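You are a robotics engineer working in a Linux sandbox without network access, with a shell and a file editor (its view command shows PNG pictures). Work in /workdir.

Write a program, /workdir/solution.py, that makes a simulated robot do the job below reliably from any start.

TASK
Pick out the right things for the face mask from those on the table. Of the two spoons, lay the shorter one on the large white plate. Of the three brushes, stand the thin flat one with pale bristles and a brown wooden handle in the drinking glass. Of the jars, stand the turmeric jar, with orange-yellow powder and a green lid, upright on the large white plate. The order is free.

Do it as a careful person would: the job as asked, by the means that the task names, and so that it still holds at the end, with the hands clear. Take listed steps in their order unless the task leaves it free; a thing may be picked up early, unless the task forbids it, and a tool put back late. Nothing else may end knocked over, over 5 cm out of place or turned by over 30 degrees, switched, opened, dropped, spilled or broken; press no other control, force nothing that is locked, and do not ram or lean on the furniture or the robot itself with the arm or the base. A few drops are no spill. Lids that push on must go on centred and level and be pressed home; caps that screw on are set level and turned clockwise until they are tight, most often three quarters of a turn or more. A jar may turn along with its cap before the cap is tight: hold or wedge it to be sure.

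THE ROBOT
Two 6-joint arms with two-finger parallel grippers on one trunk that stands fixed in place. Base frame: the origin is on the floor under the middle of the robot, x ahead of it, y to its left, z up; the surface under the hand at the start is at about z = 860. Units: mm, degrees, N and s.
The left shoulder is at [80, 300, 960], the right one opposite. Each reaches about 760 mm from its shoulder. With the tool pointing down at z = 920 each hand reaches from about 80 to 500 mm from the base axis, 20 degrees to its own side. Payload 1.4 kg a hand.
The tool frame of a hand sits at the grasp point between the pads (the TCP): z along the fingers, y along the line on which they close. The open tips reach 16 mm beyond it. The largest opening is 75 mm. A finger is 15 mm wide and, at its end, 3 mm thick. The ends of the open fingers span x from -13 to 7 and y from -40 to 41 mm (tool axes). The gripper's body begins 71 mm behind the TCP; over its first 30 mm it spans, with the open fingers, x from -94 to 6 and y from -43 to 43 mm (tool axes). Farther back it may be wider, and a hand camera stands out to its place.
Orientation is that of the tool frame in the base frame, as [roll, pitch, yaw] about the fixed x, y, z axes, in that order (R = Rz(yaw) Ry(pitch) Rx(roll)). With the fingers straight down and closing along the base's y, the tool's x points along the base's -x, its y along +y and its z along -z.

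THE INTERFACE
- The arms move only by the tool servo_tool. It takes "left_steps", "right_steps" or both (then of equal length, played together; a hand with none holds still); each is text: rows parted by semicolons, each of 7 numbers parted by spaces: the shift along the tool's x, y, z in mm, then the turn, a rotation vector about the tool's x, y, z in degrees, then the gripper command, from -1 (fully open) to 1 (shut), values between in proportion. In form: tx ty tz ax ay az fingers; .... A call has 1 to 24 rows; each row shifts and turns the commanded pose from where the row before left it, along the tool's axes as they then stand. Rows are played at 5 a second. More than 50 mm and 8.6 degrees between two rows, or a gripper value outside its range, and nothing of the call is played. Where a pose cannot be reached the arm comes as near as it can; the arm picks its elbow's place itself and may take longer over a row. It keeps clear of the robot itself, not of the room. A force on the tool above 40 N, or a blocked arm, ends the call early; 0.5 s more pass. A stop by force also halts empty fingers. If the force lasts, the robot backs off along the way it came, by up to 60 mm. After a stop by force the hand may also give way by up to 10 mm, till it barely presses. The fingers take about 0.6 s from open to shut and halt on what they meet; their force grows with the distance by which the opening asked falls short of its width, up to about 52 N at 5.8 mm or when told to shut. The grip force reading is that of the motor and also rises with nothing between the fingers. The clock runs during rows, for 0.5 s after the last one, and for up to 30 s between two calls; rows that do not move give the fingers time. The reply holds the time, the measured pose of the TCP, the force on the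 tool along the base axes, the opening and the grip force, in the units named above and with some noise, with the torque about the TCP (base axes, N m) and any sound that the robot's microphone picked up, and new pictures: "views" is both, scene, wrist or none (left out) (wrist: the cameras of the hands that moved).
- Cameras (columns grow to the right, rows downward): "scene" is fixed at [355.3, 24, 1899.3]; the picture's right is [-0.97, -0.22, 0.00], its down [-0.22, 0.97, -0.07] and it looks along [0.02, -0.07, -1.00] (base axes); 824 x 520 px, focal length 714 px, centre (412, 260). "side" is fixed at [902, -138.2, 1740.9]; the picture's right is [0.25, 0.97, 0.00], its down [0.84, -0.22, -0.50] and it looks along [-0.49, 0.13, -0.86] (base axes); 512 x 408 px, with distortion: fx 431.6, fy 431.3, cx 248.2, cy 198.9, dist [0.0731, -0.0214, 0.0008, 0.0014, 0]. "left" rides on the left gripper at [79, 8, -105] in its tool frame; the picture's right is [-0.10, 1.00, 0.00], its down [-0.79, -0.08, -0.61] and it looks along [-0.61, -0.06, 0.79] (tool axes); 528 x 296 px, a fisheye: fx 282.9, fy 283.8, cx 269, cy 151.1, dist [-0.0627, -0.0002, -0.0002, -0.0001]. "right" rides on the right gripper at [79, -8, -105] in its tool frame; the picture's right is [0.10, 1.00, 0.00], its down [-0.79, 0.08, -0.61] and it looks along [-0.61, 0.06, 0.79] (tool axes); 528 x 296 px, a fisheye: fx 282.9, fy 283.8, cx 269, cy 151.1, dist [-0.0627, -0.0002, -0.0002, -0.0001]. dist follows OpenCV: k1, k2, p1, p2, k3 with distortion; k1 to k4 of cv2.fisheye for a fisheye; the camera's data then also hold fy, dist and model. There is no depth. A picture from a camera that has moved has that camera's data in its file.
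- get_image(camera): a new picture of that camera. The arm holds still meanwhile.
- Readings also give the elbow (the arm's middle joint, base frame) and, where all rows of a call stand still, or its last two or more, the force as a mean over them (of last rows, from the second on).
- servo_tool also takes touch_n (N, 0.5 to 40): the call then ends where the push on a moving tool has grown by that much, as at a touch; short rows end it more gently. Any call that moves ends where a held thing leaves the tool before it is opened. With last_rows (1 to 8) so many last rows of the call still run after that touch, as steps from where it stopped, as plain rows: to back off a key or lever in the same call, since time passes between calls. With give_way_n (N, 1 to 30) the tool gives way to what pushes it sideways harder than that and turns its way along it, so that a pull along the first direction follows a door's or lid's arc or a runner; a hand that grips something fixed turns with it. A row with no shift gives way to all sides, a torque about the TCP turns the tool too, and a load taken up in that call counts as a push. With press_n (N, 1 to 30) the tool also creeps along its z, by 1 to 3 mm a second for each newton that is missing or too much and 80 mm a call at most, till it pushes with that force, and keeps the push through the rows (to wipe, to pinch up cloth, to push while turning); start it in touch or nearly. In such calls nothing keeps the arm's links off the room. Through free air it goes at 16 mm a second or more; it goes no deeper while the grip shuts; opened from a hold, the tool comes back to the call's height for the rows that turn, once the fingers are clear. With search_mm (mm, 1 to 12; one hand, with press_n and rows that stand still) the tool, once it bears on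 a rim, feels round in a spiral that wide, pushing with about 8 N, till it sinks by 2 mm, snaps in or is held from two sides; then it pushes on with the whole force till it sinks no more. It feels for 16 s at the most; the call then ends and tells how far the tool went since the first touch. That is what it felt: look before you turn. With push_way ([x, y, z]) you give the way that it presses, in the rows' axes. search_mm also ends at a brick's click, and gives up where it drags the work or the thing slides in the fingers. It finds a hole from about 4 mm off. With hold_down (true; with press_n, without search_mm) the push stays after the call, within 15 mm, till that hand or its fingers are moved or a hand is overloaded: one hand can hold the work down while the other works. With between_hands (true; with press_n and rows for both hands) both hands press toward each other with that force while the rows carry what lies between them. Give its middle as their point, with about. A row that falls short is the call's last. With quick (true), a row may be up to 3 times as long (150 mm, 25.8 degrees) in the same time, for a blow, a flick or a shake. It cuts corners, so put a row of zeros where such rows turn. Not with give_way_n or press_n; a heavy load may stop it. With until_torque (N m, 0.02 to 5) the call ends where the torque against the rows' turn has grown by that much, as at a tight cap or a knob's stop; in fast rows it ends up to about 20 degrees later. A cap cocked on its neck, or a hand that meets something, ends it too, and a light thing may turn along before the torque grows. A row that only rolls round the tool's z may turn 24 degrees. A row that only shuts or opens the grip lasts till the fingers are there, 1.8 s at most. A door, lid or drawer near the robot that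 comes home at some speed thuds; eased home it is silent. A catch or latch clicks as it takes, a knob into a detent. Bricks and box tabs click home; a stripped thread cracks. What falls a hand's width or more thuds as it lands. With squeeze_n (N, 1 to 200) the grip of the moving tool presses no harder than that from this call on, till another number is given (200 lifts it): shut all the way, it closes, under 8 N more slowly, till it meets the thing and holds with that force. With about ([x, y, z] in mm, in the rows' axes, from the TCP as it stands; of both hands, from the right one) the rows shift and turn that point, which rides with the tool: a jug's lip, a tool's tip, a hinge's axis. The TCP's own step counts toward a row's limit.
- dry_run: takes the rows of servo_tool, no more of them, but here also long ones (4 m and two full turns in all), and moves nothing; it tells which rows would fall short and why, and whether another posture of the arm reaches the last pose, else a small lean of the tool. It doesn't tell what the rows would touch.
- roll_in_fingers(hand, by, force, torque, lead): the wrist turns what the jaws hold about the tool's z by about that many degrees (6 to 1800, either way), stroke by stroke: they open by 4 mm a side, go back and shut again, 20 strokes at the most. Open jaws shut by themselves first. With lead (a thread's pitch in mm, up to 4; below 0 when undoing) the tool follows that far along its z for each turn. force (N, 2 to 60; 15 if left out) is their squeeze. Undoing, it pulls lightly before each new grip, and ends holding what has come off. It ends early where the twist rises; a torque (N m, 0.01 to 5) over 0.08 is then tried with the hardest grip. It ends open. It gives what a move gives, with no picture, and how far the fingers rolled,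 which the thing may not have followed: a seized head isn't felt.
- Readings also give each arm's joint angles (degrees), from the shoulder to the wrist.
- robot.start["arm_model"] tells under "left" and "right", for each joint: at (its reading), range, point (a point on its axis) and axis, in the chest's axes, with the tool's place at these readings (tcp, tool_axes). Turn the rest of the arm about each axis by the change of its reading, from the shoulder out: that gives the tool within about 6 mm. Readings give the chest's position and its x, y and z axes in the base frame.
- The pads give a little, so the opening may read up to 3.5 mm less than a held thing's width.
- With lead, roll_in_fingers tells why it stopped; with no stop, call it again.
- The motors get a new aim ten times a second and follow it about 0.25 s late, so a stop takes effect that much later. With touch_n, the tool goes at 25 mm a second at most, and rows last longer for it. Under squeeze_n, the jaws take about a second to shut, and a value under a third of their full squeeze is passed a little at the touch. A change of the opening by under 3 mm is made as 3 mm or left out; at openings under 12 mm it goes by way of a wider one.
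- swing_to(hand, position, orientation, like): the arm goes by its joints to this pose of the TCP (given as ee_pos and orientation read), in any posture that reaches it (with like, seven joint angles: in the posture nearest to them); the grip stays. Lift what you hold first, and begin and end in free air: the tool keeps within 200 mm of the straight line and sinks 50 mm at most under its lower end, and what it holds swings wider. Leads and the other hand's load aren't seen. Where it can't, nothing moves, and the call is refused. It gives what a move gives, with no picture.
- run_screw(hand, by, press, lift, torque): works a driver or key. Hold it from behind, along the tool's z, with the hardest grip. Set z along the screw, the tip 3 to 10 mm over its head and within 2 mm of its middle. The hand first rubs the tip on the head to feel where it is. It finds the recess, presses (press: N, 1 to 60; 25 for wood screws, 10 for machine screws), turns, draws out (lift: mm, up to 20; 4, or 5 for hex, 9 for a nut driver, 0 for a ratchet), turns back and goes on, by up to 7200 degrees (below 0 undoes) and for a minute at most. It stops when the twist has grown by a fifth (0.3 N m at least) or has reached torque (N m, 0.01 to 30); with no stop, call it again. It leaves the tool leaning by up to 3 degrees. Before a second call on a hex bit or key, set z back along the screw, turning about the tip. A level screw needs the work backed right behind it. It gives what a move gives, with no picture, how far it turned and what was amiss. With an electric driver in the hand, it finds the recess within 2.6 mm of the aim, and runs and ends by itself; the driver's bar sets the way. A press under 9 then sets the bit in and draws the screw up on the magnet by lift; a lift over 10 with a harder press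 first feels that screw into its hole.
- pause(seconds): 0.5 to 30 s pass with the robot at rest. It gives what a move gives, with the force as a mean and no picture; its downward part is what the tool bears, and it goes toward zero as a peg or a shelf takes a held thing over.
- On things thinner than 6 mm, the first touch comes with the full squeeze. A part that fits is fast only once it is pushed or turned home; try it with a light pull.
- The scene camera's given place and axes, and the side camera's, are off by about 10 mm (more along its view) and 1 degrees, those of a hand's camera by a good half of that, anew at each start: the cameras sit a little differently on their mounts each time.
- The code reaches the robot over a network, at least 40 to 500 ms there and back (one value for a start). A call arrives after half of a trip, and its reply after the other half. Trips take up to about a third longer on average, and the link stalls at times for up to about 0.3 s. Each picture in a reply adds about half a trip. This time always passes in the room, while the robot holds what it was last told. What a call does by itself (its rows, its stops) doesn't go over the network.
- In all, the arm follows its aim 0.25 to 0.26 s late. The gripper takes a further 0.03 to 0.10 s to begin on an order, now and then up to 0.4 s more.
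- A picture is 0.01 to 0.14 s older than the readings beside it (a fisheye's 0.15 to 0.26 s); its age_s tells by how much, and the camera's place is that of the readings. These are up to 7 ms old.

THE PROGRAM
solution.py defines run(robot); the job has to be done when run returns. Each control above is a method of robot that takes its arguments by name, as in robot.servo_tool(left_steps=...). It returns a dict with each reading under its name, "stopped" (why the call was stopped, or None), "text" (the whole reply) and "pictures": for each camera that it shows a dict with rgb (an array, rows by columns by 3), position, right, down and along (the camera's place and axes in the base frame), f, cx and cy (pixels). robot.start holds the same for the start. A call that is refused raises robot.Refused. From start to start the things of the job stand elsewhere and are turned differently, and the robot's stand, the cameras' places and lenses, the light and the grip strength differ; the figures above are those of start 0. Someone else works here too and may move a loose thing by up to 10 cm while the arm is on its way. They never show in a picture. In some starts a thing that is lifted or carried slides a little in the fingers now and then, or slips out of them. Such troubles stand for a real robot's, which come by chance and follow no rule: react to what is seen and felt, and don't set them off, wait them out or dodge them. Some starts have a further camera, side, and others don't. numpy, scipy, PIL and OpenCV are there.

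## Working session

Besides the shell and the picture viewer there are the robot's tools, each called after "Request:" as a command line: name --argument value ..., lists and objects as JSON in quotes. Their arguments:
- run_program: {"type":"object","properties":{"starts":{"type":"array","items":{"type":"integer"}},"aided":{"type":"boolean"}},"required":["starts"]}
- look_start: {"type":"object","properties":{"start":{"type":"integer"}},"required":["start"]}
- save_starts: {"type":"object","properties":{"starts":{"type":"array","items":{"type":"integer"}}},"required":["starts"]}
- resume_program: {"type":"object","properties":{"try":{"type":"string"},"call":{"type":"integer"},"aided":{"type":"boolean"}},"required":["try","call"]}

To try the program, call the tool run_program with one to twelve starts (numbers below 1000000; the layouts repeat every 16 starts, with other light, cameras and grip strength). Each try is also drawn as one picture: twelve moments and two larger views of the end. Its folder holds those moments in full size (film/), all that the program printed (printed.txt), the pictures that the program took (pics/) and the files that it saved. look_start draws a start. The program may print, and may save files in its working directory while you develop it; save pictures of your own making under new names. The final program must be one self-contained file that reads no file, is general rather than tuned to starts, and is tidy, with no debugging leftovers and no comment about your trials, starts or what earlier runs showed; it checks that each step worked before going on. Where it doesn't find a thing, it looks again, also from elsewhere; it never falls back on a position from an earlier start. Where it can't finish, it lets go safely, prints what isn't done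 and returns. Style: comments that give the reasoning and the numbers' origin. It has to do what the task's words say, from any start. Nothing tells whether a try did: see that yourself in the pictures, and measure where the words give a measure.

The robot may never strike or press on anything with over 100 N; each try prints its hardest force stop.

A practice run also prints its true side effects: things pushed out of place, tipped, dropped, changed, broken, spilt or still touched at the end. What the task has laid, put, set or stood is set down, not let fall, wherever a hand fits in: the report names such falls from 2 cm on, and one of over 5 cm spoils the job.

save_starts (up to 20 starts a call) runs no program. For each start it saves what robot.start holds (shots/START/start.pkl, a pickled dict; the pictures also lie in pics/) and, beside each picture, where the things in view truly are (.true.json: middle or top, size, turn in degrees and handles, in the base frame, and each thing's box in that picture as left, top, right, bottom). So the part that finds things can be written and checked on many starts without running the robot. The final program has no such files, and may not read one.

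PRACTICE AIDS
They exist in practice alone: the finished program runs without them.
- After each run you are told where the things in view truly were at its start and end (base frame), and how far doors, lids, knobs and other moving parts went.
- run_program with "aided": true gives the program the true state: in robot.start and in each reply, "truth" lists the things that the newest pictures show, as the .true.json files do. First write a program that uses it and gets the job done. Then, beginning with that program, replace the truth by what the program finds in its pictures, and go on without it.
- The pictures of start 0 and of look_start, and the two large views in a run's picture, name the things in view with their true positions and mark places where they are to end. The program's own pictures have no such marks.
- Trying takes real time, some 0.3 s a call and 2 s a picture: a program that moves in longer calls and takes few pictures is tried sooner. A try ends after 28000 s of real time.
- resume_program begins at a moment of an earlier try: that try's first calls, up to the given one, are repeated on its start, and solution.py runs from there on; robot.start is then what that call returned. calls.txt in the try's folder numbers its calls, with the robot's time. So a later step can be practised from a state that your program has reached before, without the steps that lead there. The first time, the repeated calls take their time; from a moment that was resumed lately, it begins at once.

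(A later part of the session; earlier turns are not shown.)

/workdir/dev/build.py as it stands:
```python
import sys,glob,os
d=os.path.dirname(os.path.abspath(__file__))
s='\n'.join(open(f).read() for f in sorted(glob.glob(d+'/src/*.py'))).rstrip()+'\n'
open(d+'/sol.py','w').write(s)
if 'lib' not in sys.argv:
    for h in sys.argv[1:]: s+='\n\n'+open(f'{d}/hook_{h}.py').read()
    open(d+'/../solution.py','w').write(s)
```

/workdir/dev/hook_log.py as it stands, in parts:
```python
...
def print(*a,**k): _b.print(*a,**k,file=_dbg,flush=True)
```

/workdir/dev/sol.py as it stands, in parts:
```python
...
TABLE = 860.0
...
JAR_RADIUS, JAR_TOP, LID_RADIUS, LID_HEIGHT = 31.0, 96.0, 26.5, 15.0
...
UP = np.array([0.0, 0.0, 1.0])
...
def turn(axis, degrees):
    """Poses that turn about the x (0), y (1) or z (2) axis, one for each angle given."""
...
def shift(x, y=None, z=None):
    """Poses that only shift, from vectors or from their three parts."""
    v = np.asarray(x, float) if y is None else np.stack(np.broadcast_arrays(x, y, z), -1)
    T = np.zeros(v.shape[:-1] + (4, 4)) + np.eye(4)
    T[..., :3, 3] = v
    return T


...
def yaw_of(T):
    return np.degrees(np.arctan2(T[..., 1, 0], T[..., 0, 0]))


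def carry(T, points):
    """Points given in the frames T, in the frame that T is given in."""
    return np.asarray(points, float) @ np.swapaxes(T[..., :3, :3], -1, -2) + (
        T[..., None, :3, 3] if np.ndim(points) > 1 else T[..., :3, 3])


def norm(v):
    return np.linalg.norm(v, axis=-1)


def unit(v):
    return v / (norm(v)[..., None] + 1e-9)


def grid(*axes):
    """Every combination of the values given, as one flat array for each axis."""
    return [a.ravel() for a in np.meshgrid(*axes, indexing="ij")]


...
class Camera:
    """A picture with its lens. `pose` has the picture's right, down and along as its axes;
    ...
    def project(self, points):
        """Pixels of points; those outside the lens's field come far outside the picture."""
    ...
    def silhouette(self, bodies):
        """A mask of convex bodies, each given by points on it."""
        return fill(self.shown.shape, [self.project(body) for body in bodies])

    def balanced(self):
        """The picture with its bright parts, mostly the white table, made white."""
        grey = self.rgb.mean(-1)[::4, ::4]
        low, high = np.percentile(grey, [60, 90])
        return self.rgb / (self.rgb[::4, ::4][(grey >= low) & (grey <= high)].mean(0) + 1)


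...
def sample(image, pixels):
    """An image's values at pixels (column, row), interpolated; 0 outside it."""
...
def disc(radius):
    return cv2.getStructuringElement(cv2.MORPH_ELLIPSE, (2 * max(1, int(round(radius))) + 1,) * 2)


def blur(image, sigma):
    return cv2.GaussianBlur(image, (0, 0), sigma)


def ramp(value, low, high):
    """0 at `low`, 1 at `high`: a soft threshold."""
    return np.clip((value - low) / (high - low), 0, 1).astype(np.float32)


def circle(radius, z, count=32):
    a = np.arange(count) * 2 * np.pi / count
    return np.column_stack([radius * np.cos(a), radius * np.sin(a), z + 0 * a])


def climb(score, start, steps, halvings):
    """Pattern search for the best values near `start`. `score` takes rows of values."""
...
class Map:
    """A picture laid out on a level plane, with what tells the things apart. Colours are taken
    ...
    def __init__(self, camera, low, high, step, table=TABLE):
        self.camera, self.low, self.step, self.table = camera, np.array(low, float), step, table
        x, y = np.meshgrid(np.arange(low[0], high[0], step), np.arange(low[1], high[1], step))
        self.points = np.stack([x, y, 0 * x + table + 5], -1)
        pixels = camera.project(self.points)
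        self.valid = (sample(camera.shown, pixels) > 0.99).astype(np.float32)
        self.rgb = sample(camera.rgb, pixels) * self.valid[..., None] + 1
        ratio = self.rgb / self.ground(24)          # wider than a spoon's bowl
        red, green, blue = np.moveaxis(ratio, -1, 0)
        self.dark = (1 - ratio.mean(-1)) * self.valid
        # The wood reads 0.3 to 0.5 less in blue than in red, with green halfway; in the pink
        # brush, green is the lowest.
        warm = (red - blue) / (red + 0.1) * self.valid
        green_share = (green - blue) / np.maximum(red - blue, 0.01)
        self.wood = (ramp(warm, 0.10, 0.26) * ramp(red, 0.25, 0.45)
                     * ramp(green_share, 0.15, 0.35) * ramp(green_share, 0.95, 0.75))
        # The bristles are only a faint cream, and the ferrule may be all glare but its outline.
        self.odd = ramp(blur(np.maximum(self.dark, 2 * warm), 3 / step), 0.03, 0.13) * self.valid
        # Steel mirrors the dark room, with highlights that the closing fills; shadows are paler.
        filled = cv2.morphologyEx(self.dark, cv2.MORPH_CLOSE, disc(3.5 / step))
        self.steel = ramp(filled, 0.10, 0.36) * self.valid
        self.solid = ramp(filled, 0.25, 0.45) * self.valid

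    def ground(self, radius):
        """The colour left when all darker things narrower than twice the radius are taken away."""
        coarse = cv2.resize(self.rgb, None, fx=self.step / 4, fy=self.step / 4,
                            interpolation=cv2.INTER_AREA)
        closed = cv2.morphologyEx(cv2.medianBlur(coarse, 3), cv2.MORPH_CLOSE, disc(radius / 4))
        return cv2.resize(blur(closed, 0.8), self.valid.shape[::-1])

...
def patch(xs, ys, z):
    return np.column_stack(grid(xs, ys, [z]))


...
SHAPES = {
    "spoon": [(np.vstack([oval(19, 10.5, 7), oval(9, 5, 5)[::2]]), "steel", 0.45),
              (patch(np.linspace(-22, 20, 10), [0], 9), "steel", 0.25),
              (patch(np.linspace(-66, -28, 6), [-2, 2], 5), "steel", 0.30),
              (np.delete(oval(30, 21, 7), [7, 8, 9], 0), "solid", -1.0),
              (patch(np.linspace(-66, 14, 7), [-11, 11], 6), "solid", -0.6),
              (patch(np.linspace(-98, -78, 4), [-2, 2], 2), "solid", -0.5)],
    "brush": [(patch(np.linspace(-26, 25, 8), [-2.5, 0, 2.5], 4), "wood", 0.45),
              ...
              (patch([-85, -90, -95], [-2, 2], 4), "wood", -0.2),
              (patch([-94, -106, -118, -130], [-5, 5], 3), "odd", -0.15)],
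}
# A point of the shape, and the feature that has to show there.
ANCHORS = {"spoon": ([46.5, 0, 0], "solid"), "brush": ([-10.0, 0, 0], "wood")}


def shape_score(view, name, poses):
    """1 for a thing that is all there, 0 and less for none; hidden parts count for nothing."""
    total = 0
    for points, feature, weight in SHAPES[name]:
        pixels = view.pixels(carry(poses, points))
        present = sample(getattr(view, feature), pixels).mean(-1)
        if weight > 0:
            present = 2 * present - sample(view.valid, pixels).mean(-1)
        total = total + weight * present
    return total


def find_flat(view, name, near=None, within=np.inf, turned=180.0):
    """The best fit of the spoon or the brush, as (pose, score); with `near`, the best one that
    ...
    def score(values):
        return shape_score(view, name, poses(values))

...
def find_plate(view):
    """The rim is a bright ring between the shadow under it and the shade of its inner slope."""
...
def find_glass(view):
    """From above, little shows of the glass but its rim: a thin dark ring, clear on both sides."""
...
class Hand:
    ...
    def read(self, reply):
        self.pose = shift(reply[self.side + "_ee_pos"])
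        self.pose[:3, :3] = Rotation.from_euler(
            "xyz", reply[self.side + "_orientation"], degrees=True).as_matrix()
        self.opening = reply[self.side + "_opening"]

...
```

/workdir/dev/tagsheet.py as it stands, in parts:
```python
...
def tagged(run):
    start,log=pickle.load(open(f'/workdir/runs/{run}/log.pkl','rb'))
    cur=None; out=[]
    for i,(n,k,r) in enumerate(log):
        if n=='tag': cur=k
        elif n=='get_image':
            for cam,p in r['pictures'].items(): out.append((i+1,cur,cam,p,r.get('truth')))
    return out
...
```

View /workdir/dev/out/s.png

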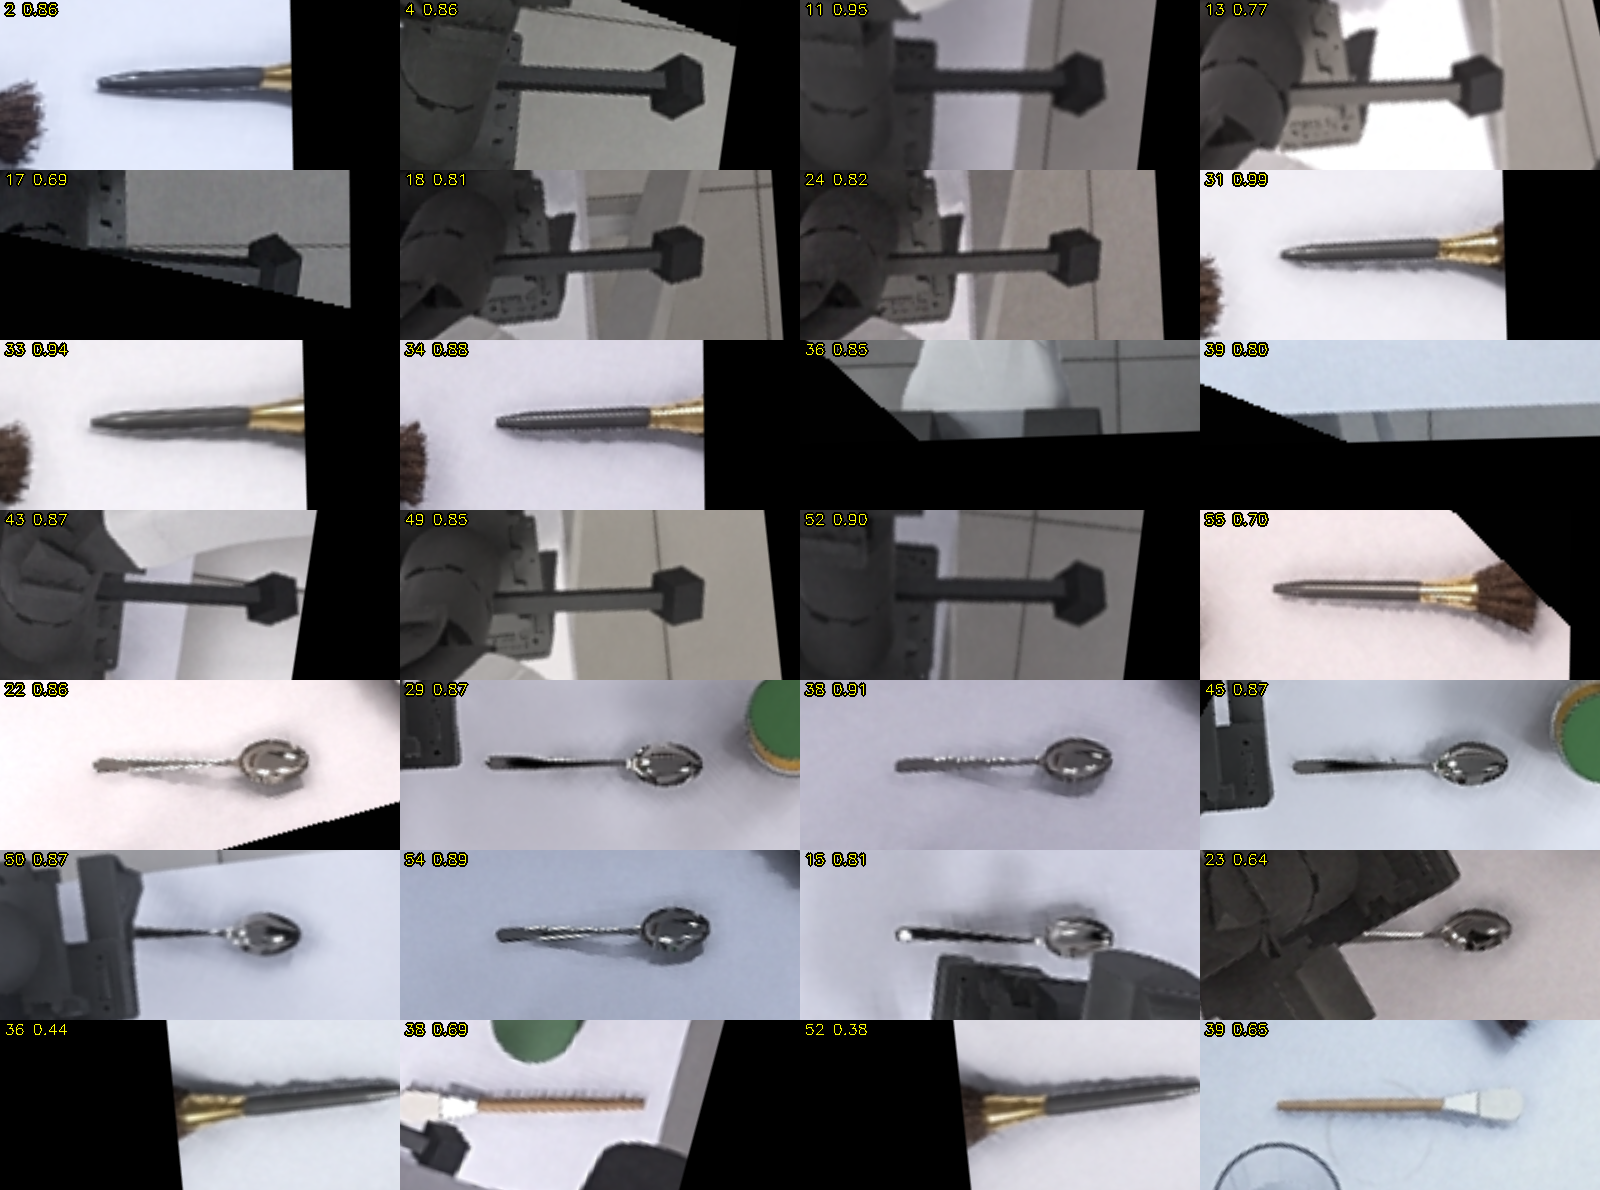

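```bash
cd /workdir/dev && python3 - <<'E'
s=open('src/20_vision.py').read()
s=s.replace('''        filled = cv2.morphologyEx(self.dark, cv2.MORPH_CLOSE, disc(3.5 / step))
        self.steel = ramp(filled, 0.10, 0.36) * self.valid
        self.solid = ramp(filled, 0.25, 0.45) * self.valid
''','''        # Unlike a make-up brush, it has hardly any colour.
        filled = cv2.morphologyEx(self.dark, cv2.MORPH_CLOSE, disc(3.5 / step))
        self.steel = ramp(filled, 0.10, 0.36) * ramp(blur(warm, 3 / step), 0.33, 0.23) * self.valid
        self.bulky = 1 - (self.rgb / self.ground(70)).min(-1)     # also shows wide things
        self.solid = np.maximum(ramp(filled, 0.25, 0.45), ramp(self.bulky, 0.5, 0.65)) * self.valid
''')
s=s.replace('''              (patch(np.linspace(-98, -78, 4), [-2, 2], 2), "solid", -0.5)],''','''              (patch([4, 9, 14], [-6, 6], 9), "solid", -0.3),
              (patch(np.linspace(-98, -78, 4), [-2, 2], 2), "solid", -0.5)],''')
s=s.replace('''              (patch([-94, -106, -118, -130], [-5, 5], 3), "odd", -0.15)],''','''              (patch([-62, -70, -78], [-4.2, 4.2], 4), "wood", -0.15),
              (patch([42, 54, 64, 74], [-26, 26], 3), "odd", -0.1),
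              (patch([-94, -106, -118, -130], [-5, 5], 3), "odd", -0.1)],''')
s=s.replace('''ANCHORS = {"spoon": ([46.5, 0, 0], "solid")''','''ANCHORS = {"spoon": ([46.5, 0, 0], "steel")''')
s=s.replace('''def shape_score(view, name, poses):
    """1 for a thing that is all there, 0 and less for none; hidden parts count for nothing."""
    total = 0
    for points, feature, weight in SHAPES[name]:
        pixels = view.pixels(carry(poses, points))
        present = sample(getattr(view, feature), pixels).mean(-1)
        if weight > 0:
            present = 2 * present - sample(view.valid, pixels).mean(-1)
        total = total + weight * present
    return total
''','''def shape_score(view, name, poses, doubt):
    """1 for a thing that is all there, 0 and less for none. Hidden parts count for nothing,
    but hidden surroundings count against the thing by the share `doubt`."""
    total = 0
    for points, feature, weight in SHAPES[name]:
        pixels = view.pixels(carry(poses, points))
        present, shown = (sample(a, pixels).mean(-1) for a in (getattr(view, feature), view.valid))
        total = total + weight * (2 * present - shown if weight > 0
                                  else present + doubt * (1 - shown))
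    return total
''')
s=s.replace("return shape_score(view, name, poses(values))","return shape_score(view, name, poses(values), 0.5 if near is None else 0.0)")
s+='''

# ---------------------------------------------------------------------------------- the jar
LID_MIDDLE = np.array([0.0, 0.0, JAR_TOP - LID_HEIGHT / 2])
LID = np.vstack([circle(LID_RADIUS, JAR_TOP), circle(LID_RADIUS, JAR_TOP - LID_HEIGHT)])
POWDER = np.vstack([circle(28, 4), circle(28, 42)])


def find_jar(camera, near=None, within=120.0):
    """The jar with the green lid and the orange powder, upright or, after a mishap, on its
    side: (pose, score). The lid's outline gives its place, and from close by its height too."""
    red, green, blue = np.moveaxis(camera.balanced(), -1, 0)
    # The lid's green stands 0.3 to 0.5 above its red and blue, that of the clay jar's lid 0.1.
    lid = ramp((green - np.maximum(red, blue)) / (green + 0.05), 0.12, 0.22) * camera.shown
    powder = (ramp((red - blue) / (red + 0.05), 0.35, 0.55) * camera.shown
              * ramp((green - blue) / np.maximum(red - blue, 0.01), 0.2, 0.35) * (red > green))
    for_lid, for_powder = 2 * lid - camera.shown, 1.4 * powder - 0.4 * camera.shown
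    eye = camera.pose[:3, 3]

    def total(image, mask):
        return cv2.mean(image, mask)[0] * cv2.countNonZero(mask)

    def lid_pixels(T):
        return total(for_lid, camera.silhouette([carry(T, LID)]))

    def judge(T):
        """How fully the lid's outline is green, and no more than that, and orange lies by it.
        Seen from straight above the lid hides the powder, which then counts for nothing."""
        mask = camera.silhouette([carry(T, LID)])
        wider = camera.silhouette([carry(T, (LID - LID_MIDDLE) * [1.5, 1.5, 2] + LID_MIDDLE)])
        body = camera.silhouette([carry(T, POWDER)]) & ~wider
        area = total(camera.shown, mask) + 0.3 * total(1 - camera.shown, mask) + 30
        return (total(for_lid, mask) - total(lid, wider & ~mask)
                + min(total(for_powder, body), 0.5 * area)) / area

    def seeds(height, lifts):
        """The places where a lid at that height would show green within and none around."""
        if near is None:
            x, y, z = grid(np.arange(240, 800, 6.0), np.arange(-620, 620, 6.0), [height])
        else:
            span = np.arange(-within, within + 1, 6.0)
            x, y, z = grid(*[middle + span for middle in carry(near, LID_MIDDLE)[:2]], height + lifts)
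        centres = np.column_stack([x, y, z])
        centres = centres[sample(lid, camera.project(centres)) > 0.5]
        across = unit(np.cross(centres - eye, UP + [1e-3, 0, 0]))
        inner, outer = (sum(sample(lid, camera.project(centres + s * r * a))
                            for s in (1, -1) for a in (across, np.cross(across, unit(centres - eye)) * k))
                        for r, k in ((20, 0.25), (34, 1.0)))
        rank, found = inner - outer - np.abs(centres[:, 2] - height) / 50, []
        while len(found) < 3 and len(rank) and rank.max() > 1:
            found.append(centres[rank.argmax()])
            rank[norm(centres - found[-1]) < 50] = -9
        return found

    def upright(centre):
        return shift(centre - LID_MIDDLE)

    def lying(values):
        return (shift(values[0], values[1], TABLE + JAR_RADIUS - 1) @ turn(2, values[2])
                @ turn(1, 90) @ shift(-LID_MIDDLE))

    poses = []
    for seed in seeds(TABLE + LID_MIDDLE[2], np.array([-14.0, 0, 14])):
        # From afar the outline says little of the height, so leaving the known one costs a
        # pixel at 2 mm; from close by, the lid's thousands of pixels outweigh that.
        poses.append(upright(climb(lambda rows: np.array(
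            [lid_pixels(upright(row)) - (row[2] - TABLE - LID_MIDDLE[2]) ** 2 / 4 for row in rows]),
            seed, 4.0, 2)[0]))
    best = max(poses, key=judge, default=None)
    quality = -1.0 if best is None else judge(best)
    for seed in seeds(TABLE + JAR_RADIUS, np.zeros(1)) if quality < 0.6 else []:
        start = max(([*seed[:2], heading] for heading in range(0, 360, 15)),
                    key=lambda row: judge(lying(row)))
        T = lying(climb(lambda rows: np.array([
            lid_pixels(lying(row)) + total(for_powder, camera.silhouette([carry(lying(row), POWDER)]))
            for row in rows]), start, 4.0, 2)[0])
        if judge(T) - 0.3 > quality:        # on its side, the powder has to show
            best, quality = T, judge(T) - 0.3
    return best, quality
'''
open('src/20_vision.py','w').write(s)
E
python3 build.py lib; cat > tlog.py <<'E'
"""detectors on logged runs"""
import sys,time,glob
from sol import *; from tagsheet import *
np.set_printoptions(suppress=True,precision=1,linewidth=200)
NM={'brush':'mask brush','spoon':'teaspoon','glass':'tumbler','plate':'plate','jar':'turmeric jar'}
for run in sorted(glob.glob('/workdir/runs/'+sys.argv[1])):
    run=run.split('/')[-1]; k=0
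    for i,t,cam,p,tr in tagged(run):
        if t['tag']!='survey' or cam!=sys.argv[2]: continue
        k+=1
        if k==1: continue
        C=Camera(p); t0=time.time(); M=Map(C,(240,-620),(1000,620),1.5)
        R={'plate':find_plate(M),'glass':find_glass(M),'spoon':find_flat(M,'spoon'),'brush':find_flat(M,'brush'),'jar':find_jar(C)}
        line=f'{run[-8:]} {i:3d} {time.time()-t0:.1f}s'; e0=0
        for n,(T,q) in R.items():
            th=[x for x in tr if x['name']==NM[n]]
            if not th or T is None: line+=f' | {n[0]} {q:.2f} ?'; continue
            e=T[:2,3]-th[0]['centre'][:2]
            if n=='plate': e0=e; line+=f' | {q:.2f} {e[0]:4.0f}{e[1]:4.0f}'; continue
            e=e-e0; dy=(yaw_of(T)-th[0]['yaw']+180)%360-180; fl=n in('spoon','brush')
            line+=f' | {n[0]} {q:5.2f}{e[0]:5.0f}{e[1]:5.0f}'+(f'{dy:5.0f}' if fl else '')+('^' if n=='brush' and 40<th[0]['tilt']<140 and th[0]['centre'][2]>900 else '*' if norm(e)>25 or (fl and abs(dy)>10) else ' ')
            if n=='jar': line+=f' z{T[2,3]-860:.0f}'
        print(line,flush=True)
E
python3 tlog.py '00[67]_start[0-4]' scene > out/a.txt & python3 tlog.py '00[67]_start[5-9]' scene > out/b.txt; wait; cat out/a.txt out/b.txt
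```

```text
6_start0   9 0.8s | 0.95    2   1 | g  0.95   -1    0  | s  0.99   -2    2   -0  | b  0.97   -0   -1   -0  | j  0.69    1   -4  z-4
6_start0  61 0.8s | 0.96    1  -0 | g  0.96   -0    1  | s  0.84    4    5    0  | b  0.98    1   -1   -0  | j  0.70    2   -3  z-4
6_start0 109 0.7s | 1.00    1   1 | g  0.99    0   -0  | s  0.85    6    5    0  | b  0.97    1   -2   -0  | j  0.74    4    1  z-6
6_start0 158 0.7s | 1.00    1  -0 | g  0.90   -0    2  | s  0.85    5    6   -0  | b  0.54    9  -14  -17^ | j  0.73    3    2  z-5
6_start1   9 0.7s | 0.98  -12 -20 | g  1.00    6    5  | s  0.87    7    0    2  | b  0.97    7    5    1  | j  0.71    9    3  z-3
6_start1  61 0.7s | 0.97  -11 -21 | g  1.00    4    6  | s  0.94    1    3   -2  | b  0.97    5    5    1  | j  0.71    8    4  z-3
6_start1 110 0.7s | 0.97  -11 -20 | g  1.00    4    5  | s  0.93    1    2   -2  | b  0.96    6    4    1  | j  0.61    3    5  z-6
6_start1 161 0.7s | 0.97  -11 -21 | g  1.00    4    6  | s  0.92    1    3   -2  | b  0.96    7    6    0  | j  0.62    3    6  z-6
6_start1 209 0.7s | 0.97  -11 -20 | g  0.96    5    5  | s  0.92    1    2   -2  | b  0.62    9    9    2^ | j  0.62    3    5  z-6
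7_start2   9 0.8s | 0.95   16   6 | g  0.96    0   -2  | s  0.94   -6    3    0  | b  0.91    0   -4    0  | j  0.74   -3   -3  z-6
7_start2  57 0.8s | 0.95   16   6 | g  0.96    0   -3  | s  0.99    7    7    2  | b  0.91    0   -4    0  | j  0.74   -1   -2  z-4
7_start2 108 0.8s | 0.99   17   6 | g  0.96   -0   -3  | s  0.95    5    4    0  | b  0.91   -1   -4    0  | j  0.66    3    2  z-3
7_start2 161 0.8s | 0.99   17   7 | g  0.96   -0   -4  | s  0.95    4    3    0  | b  0.93   -2   -4    0  | j  0.65    2    0  z-1
7_start2 216 0.8s | 0.99   17   6 | g  0.93   -0   -2  | s  0.96    4    4    0  | b  0.84   38  -14   -5^ | j  0.66    3    2  z-3
7_start3   9 0.6s | 1.00    9  19 | g  1.00   -3   -2  | s  0.98   -4    4    0  | b  0.87   -0   -3   -0  | j  0.77   -4   -3  z2
7_start3  64 0.6s | 1.00    8  20 | g  1.00   -2   -4  | s  0.86    3    3    4  | b  0.88    1   -4   -0  | j  0.77   -3   -4  z2
7_start3 117 0.6s | 1.00    8  20 | g  1.00   -2   -3  | s  0.87    3    3    4  | b  0.91    1   -4   -0  | j  0.73    3    1  z-5
7_start3 166 0.6s | 1.00    8  20 | g  1.00   -2   -4  | s  0.88    3    3    4  | b  0.96   -1   -3   -0  | j  0.73    2    1  z-3
7_start3 203 0.5s | 1.00    8  20 | g  1.00   -2   -3  | s  0.87    3    3    4  | b  0.90    1   -4   -0  | j  0.73    2    1  z-3
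7_start4   9 0.4s | 0.99   14 -16 | g  1.00   -2   -0  | s  0.98   -0   -1   -1  | b  0.85   -3    0    0  | j  0.80   -2    5  z-7
7_start4  66 0.4s | 0.99   15 -15 | g  0.99   -3   -1  | s  0.99    1    2   -2  | b  0.85   -4   -0    0  | j  0.80   -3    4  z-7
7_start4 114 0.4s | 1.00   15 -16 | g  0.99   -2    1  | s  0.98    3    6   -2  | b  0.85   -4    0    0  | j  0.76   -0    3  z0
7_start4 166 0.4s | 1.00   14 -16 | g  0.97   -2    1  | s  0.98    4    6   -2  | b  0.71    9   10    4^ | j  0.76    1    3  z0
7_start5   9 0.7s | 0.99  -14  -8 | g  1.00    1    5  | s  1.00    7    0   -2  | b  0.89    2   12   -0  | j  0.72    4   14  z-8
7_start5  56 0.7s | 0.99  -14  -7 | g  1.00    1    4  | s  0.97    3    2   -2  | b  0.89    1   11   -0  | j  0.72    4   13  z-8
7_start5 100 0.7s | 1.00  -14  -8 | g  1.00    1    5  | s  0.94    3    3   -3  | b  0.90    2   12   -0  | j  0.63    3    4  z-6
7_start5 151 0.7s | 1.00  -14  -7 | g  0.97    1    8  | s  0.94    3    2   -3  | b  0.49   -0   18   10^ | j  0.63    5    4  z-8
7_start6   9 1.2s | 0.99   -3  -1 | g  1.00    1    1  | s  0.95    2    3    2  | b  0.87   -2    0   -0  | j  0.49    1    1  z-2
7_start6  59 1.3s | 0.99   -2  -1 | g  1.00    0    1  | s  0.92    3    4   -2  | b  0.87   -3    0   -0  | j  0.49    0   -1  z-2
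7_start6 115 1.1s | 1.00   -3  -1 | g  1.00    1    1  | s  0.70    3    5   -2  | b  0.87   -2    1   -0  | j  0.72    4   -1  z0
7_start6 175 1.1s | 1.00   -3  -1 | g  1.00    2    2  | s  0.69    4    5   -2  | b  0.92    0   -1    0  | j  0.72    4   -1  z0
7_start7   9 0.9s | 0.75    5  -2 | g  1.00   -0    3  | s  0.94    3    3    2  | b  0.88    1    2    0  | j  0.60   -3   -1  z-6
7_start7  59 0.9s | 0.75    5  -2 | g  1.00   -0    3  | s  0.74    2    2    1  | b  0.88    1    1    0  | j  0.60   -3   -1  z-6Traceback (most recent call last):
  File "/workdir/dev/tlog.py", line 13, in <module>
    R={'plate':find_plate(M),'glass':find_glass(M),'spoon':find_flat(M,'spoon'),'brush':find_flat(M,'brush'),'jar':find_jar(C)}
                                                                                                                   ~~~~~~~~^^^
  File "/workdir/dev/sol.py", line 594, in find_jar
    for seed in seeds(TABLE + LID_MIDDLE[2], np.array([-14.0, 0, 14])):
                ~~~~~^^^^^^^^^^^^^^^^^^^^^^^^^^^^^^^^^^^^^^^^^^^^^^^^^
  File "/workdir/dev/sol.py", line 577, in seeds
    inner, outer = (sum(sample(lid, camera.project(centres + s * r * a))
    ^^^^^^^^^^^^
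  File "/workdir/dev/sol.py", line 577, in <genexpr>
    inner, outer = (sum(sample(lid, camera.project(centres + s * r * a))
                    ~~~^^^^^^^^^^^^^^^^^^^^^^^^^^^^^^^^^^^^^^^^^^^^^^^^^
                        for s in (1, -1) for a in (across, np.cross(across, unit(centres - eye)) * k))
                        ^^^^^^^^^^^^^^^^^^^^^^^^^^^^^^^^^^^^^^^^^^^^^^^^^^^^^^^^^^^^^^^^^^^^^^^^^^^^^^
  File "/workdir/dev/sol.py", line 577, in <genexpr>
    inner, outer = (sum(sample(lid, camera.project(centres + s * r * a))
                        ~~~~~~^^^^^^^^^^^^^^^^^^^^^^^^^^^^^^^^^^^^^^^^^^
  File "/workdir/dev/sol.py", line 269, in sample
    values = cv2.remap(image.astype(np.float32, copy=False), table, None, cv2.INTER_LINEAR)
cv2.error: OpenCV(4.12.0) /io/opencv/modules/imgproc/src/imgwarp.cpp:1703: error: (-215:Assertion failed) !_map1.empty() in function 'remap'
```

```bash
cd /workdir; wc -l dev/src/*.py; cat dev/src/00_head.py dev/src/10_arm.py
```

```text
   83 dev/src/00_head.py
  121 dev/src/10_arm.py
  404 dev/src/20_vision.py
  273 dev/src/30_plan.py
  140 dev/src/40_hand.py
  100 dev/src/50_job.py
 1121 total
"""Lay the teaspoon and stand the turmeric jar on the plate; stand the mask brush in the glass.

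The fixed camera maps the table. A planner picks, for each thing, the hand and the grasp with
which both ends of the carry are in reach. The hand's own camera then guides the grasp, since
the arm's readings are off by some degrees, and things are set down by touch.
Units are mm, degrees and N. A pose is a 4 x 4 matrix in the base frame.
"""
import copy

import cv2
import numpy as np
from scipy.spatial.transform import Rotation

# ------------------------------------------------------------------------------ the things
TABLE = 860.0
# Sizes as measured on the things. A thing's origin is on the table under its middle; the x
# axis of the spoon and the brush runs from the handle to the head.
PLATE_RADIUS, PLATE_RIM, PLATE_FLAT, PLATE_FLOOR = 111.5, 22.0, 97.0, 6.0
GLASS_RADIUS, GLASS_RIM, GLASS_FLOOR = 38.8, 92.0, 12.0
JAR_RADIUS, JAR_TOP, LID_RADIUS, LID_HEIGHT = 31.0, 96.0, 26.5, 15.0
BRUSH_TIP = np.array([-80.5, 0.0, 4.0])
UP = np.array([0.0, 0.0, 1.0])


class Setback(Exception):
    """A step did not work. The job is taken up again from a new look at the table."""


# -------------------------------------------------------------------------------- geometry
def turn(axis, degrees):
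    """Poses that turn about the x (0), y (1) or z (2) axis, one for each angle given."""
    a = np.radians(degrees)
    i, j = (axis + 1) % 3, (axis + 2) % 3
    T = np.zeros(np.shape(a) + (4, 4)) + np.eye(4)
    T[..., i, i] = T[..., j, j] = np.cos(a)
    T[..., j, i], T[..., i, j] = np.sin(a), -np.sin(a)
    return T


def shift(x, y=None, z=None):
    """Poses that only shift, from vectors or from their three parts."""
    v = np.asarray(x, float) if y is None else np.stack(np.broadcast_arrays(x, y, z), -1)
    T = np.zeros(v.shape[:-1] + (4, 4)) + np.eye(4)
    T[..., :3, 3] = v
    return T


def twist(degrees):
    """The pose that turns by a rotation vector."""
    T = np.eye(4)
    T[:3, :3] = Rotation.from_rotvec(degrees, degrees=True).as_matrix()
    return T


def rotation_of(T):
    return Rotation.from_matrix(T[..., :3, :3]).as_rotvec(degrees=True)


def yaw_of(T):
    return np.degrees(np.arctan2(T[..., 1, 0], T[..., 0, 0]))


def carry(T, points):
    """Points given in the frames T, in the frame that T is given in."""
    return np.asarray(points, float) @ np.swapaxes(T[..., :3, :3], -1, -2) + (
        T[..., None, :3, 3] if np.ndim(points) > 1 else T[..., :3, 3])


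def norm(v):
    return np.linalg.norm(v, axis=-1)


def unit(v):
    return v / (norm(v)[..., None] + 1e-9)


def grid(*axes):
    """Every combination of the values given, as one flat array for each axis."""
    return [a.ravel() for a in np.meshgrid(*axes, indexing="ij")]


inv = np.linalg.inv

# --------------------------------------------------------------------------- arm kinematics
# Link lengths and joint ranges are those of robot.start["arm_model"]. Joints here: swing,
# shoulder, elbow, wrist pitch, wrist yaw (0 when straight) and roll, alike for both arms.
BASE = {"left": np.array([60.0, 300.0, 960.0]), "right": np.array([60.0, -300.0, 960.0])}
SHOULDER_AHEAD, UPPER_ARM, FOREARM, ELBOW_CRANK, WRIST_LINK = 20.0, 264.0, 252.3, 13.75, 74.0
WRIST_TO_TCP = np.array([44.0, 0.0, 166.3])
JOINT_LOW = np.array([-148.0, -88.0, 2.0, -88.0, -88.0, -118.0])
JOINT_HIGH = np.array([148.0, 118.0, 175.0, 88.0, 88.0, 118.0])
DOWN = np.diag([-1.0, 1.0, -1.0, 1.0])      # fingers down, the camera on the -x side
FINGERTIP = np.array([1.0, 0.0, 16.0])
FULL_OPENING = 75.0


def forward(side, q):
    """Tool poses for joint angles."""
    swing, shoulder, elbow, pitch, yaw, roll = np.moveaxis(q, -1, 0)
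    return (shift(BASE[side]) @ turn(2, swing) @ shift(SHOULDER_AHEAD, 0, 0)
            @ turn(1, shoulder) @ shift(0, 0, UPPER_ARM)
            @ turn(1, elbow - ELBOW_CRANK) @ shift(0, 0, FOREARM)
            @ turn(1, pitch + ELBOW_CRANK) @ shift(0, 0, WRIST_LINK)
            @ turn(0, -yaw) @ turn(2, roll) @ shift(WRIST_TO_TCP))


def inverse(side, T):
    """Elbow-up joint angles for tool poses, and the slack: about how many mm each pose may
    move before it is out of reach. A degree to a joint's end counts as 3 mm, and the last
    5 mm of the stretch, where the elbow turns ever faster, are not used."""
    wrist = carry(T, -WRIST_TO_TCP) - BASE[side]
    swing = np.arctan2(wrist[..., 1], wrist[..., 0])
    cos, sin = np.cos(swing)[..., None], np.sin(swing)[..., None]
    # How far each tool axis points outward in the arm's plane, and across that plane.
    outward = cos * T[..., 0, :3] + sin * T[..., 1, :3]
    across = cos * T[..., 1, :3] - sin * T[..., 0, :3]
    yaw = np.arcsin(np.clip(across[..., 2], -1, 1))
    pitch = np.arctan2(outward[..., 2], T[..., 2, 2]) % (2 * np.pi)
    roll = np.arctan2(across[..., 0], across[..., 1])
    out = norm(wrist[..., :2]) - SHOULDER_AHEAD - WRIST_LINK * np.sin(pitch)
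    up = wrist[..., 2] - WRIST_LINK * np.cos(pitch)
    span = np.hypot(out, up)
    bend = np.arccos(np.clip((span ** 2 - UPPER_ARM ** 2 - FOREARM ** 2)
                             / (2 * UPPER_ARM * FOREARM), -1, 1))
    shoulder = np.arctan2(out, up) - np.arctan2(FOREARM * np.sin(bend),
                                                UPPER_ARM + FOREARM * np.cos(bend))
    elbow = bend + np.radians(ELBOW_CRANK)
    q = np.degrees(np.stack([swing, shoulder, elbow, pitch - shoulder - elbow, yaw, roll], -1))
    to_ends = np.minimum(q - JOINT_LOW, JOINT_HIGH - q).min(-1)
    return q, np.minimum(UPPER_ARM + FOREARM - 5 - span, 3 * to_ends)


def slack_of(side, T):
    return inverse(side, T)[1]


# -------------------------------------------------------------------------------- clearance
def hand_balls(opening):
    """Balls (x, y, z, radius in tool axes) that cover the hand, taken from pictures of it.
    The first four cover the ends of the fingers."""
    finger = [(0, 2, 10, 6), (-4, 4, -5, 10), (-8, 6, -22, 15), (-14, 9, -42, 20),
              (-10, 12, -62, 19), (-45, 12, -64, 18), (-78, 12, -74, 17)]
    balls = [(x, s * (opening / 2 + y), z, r) for x, y, z, r in finger for s in (1, -1)]
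    balls += [(x, y, -88, 20) for x in (-10, -44, -78) for y in (-27, 27)]       # the body
    balls += [(-44, 0, -125, 34), (-44, 0, -165, 36), (-44, 0, -205, 55)]        # the wrist
    balls += [(15, 0, -125, 12), (45, 0, -122, 12), (88, 0, -117, 23)]           # the camera
    return np.array(balls, float)


def _ring(radius, z, size):
    return [(radius * np.cos(a), radius * np.sin(a), z, size) for a in np.arange(8) * np.pi / 4]


BALLS = {
    "jar": np.array(_ring(22, 10, 10) + [(0, 0, 32, 32), (0, 0, 64, 32)]),
    "spoon": np.array([(x, 0, 6, 6) for x in range(-64, 25, 15)] + [(63, 0, 7, 7)]
                      + [(x, y, 7, 7) for x in (37, 52) for y in (-8, 8)], float),
    "brush": np.array([(x, 0, 5, 5) for x in range(-76, 40, 14)]
                      + [(x, y, 5, 5) for x in (48, 62, 76) for y in (-6, 6)], float),
}


def posts_of(name, T):
    """A thing as upright obstacles: x, y, ring radius (0 when solid), half thickness, top."""
    x, y, z = T[:3, 3]
    if name == "plate":
        return np.array([[x, y, (PLATE_RADIUS + PLATE_FLAT) / 2,
                          (PLATE_RADIUS - PLATE_FLAT) / 2, z + PLATE_RIM]])
    if name == "glass":
        return np.array([[x, y, GLASS_RADIUS, 2.0, z + GLASS_RIM]])
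    if name == "jar" and T[2, 2] > 0.7:
        return np.array([[x, y, 0.0, JAR_RADIUS, z + JAR_TOP]])
    centres, radii = carry(T, BALLS[name][:, :3]), BALLS[name][:, 3]
    return np.column_stack([centres[:, :2], 0 * radii, radii, centres[:, 2] + radii])


def gap_to_posts(T, balls, posts):
    """The least distance between the balls, placed at each of the poses T, and the posts."""
    centres = carry(T, balls[:, :3]).astype(np.float32)
    least = np.full(centres.shape[:-1], 200, np.float32)
    low, high = centres.reshape(-1, 3).min(0) - 100, centres.reshape(-1, 3).max(0) + 100
    for x, y, ring, half, top in posts.astype(np.float32):
        size = ring + half
        if low[0] - size < x < high[0] + size and low[1] - size < y < high[1] + size:
            beside = np.abs(np.hypot(centres[..., 0] - x, centres[..., 1] - y) - ring) - half
            above = centres[..., 2] - top
            least = np.minimum(least, np.where((beside > 0) & (above > 0),
                                               np.hypot(beside, above), np.maximum(beside, above)))
    return (least - balls[:, 3]).min(-1)


def gap_to_table(T, balls):
    return (carry(T, balls[:, :3])[..., 2] - balls[:, 3]).min(-1) - TABLE


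def hand_gap(T, opening, posts):
    """Room round the hand. The fingers are meant to come down to the table; the rest is not,
    and it also stays off the robot's own shelf, which ends at x = 170, below the shoulders."""
    balls = hand_balls(opening)
    centres = carry(T, balls[:, :3])
    shelf = (np.maximum(centres[..., 0] - 170, centres[..., 2] - 960) - balls[:, 3]).min(-1)
    return np.minimum(np.minimum(gap_to_posts(T, balls, posts), shelf),
                      gap_to_table(T, balls[8:]))
```

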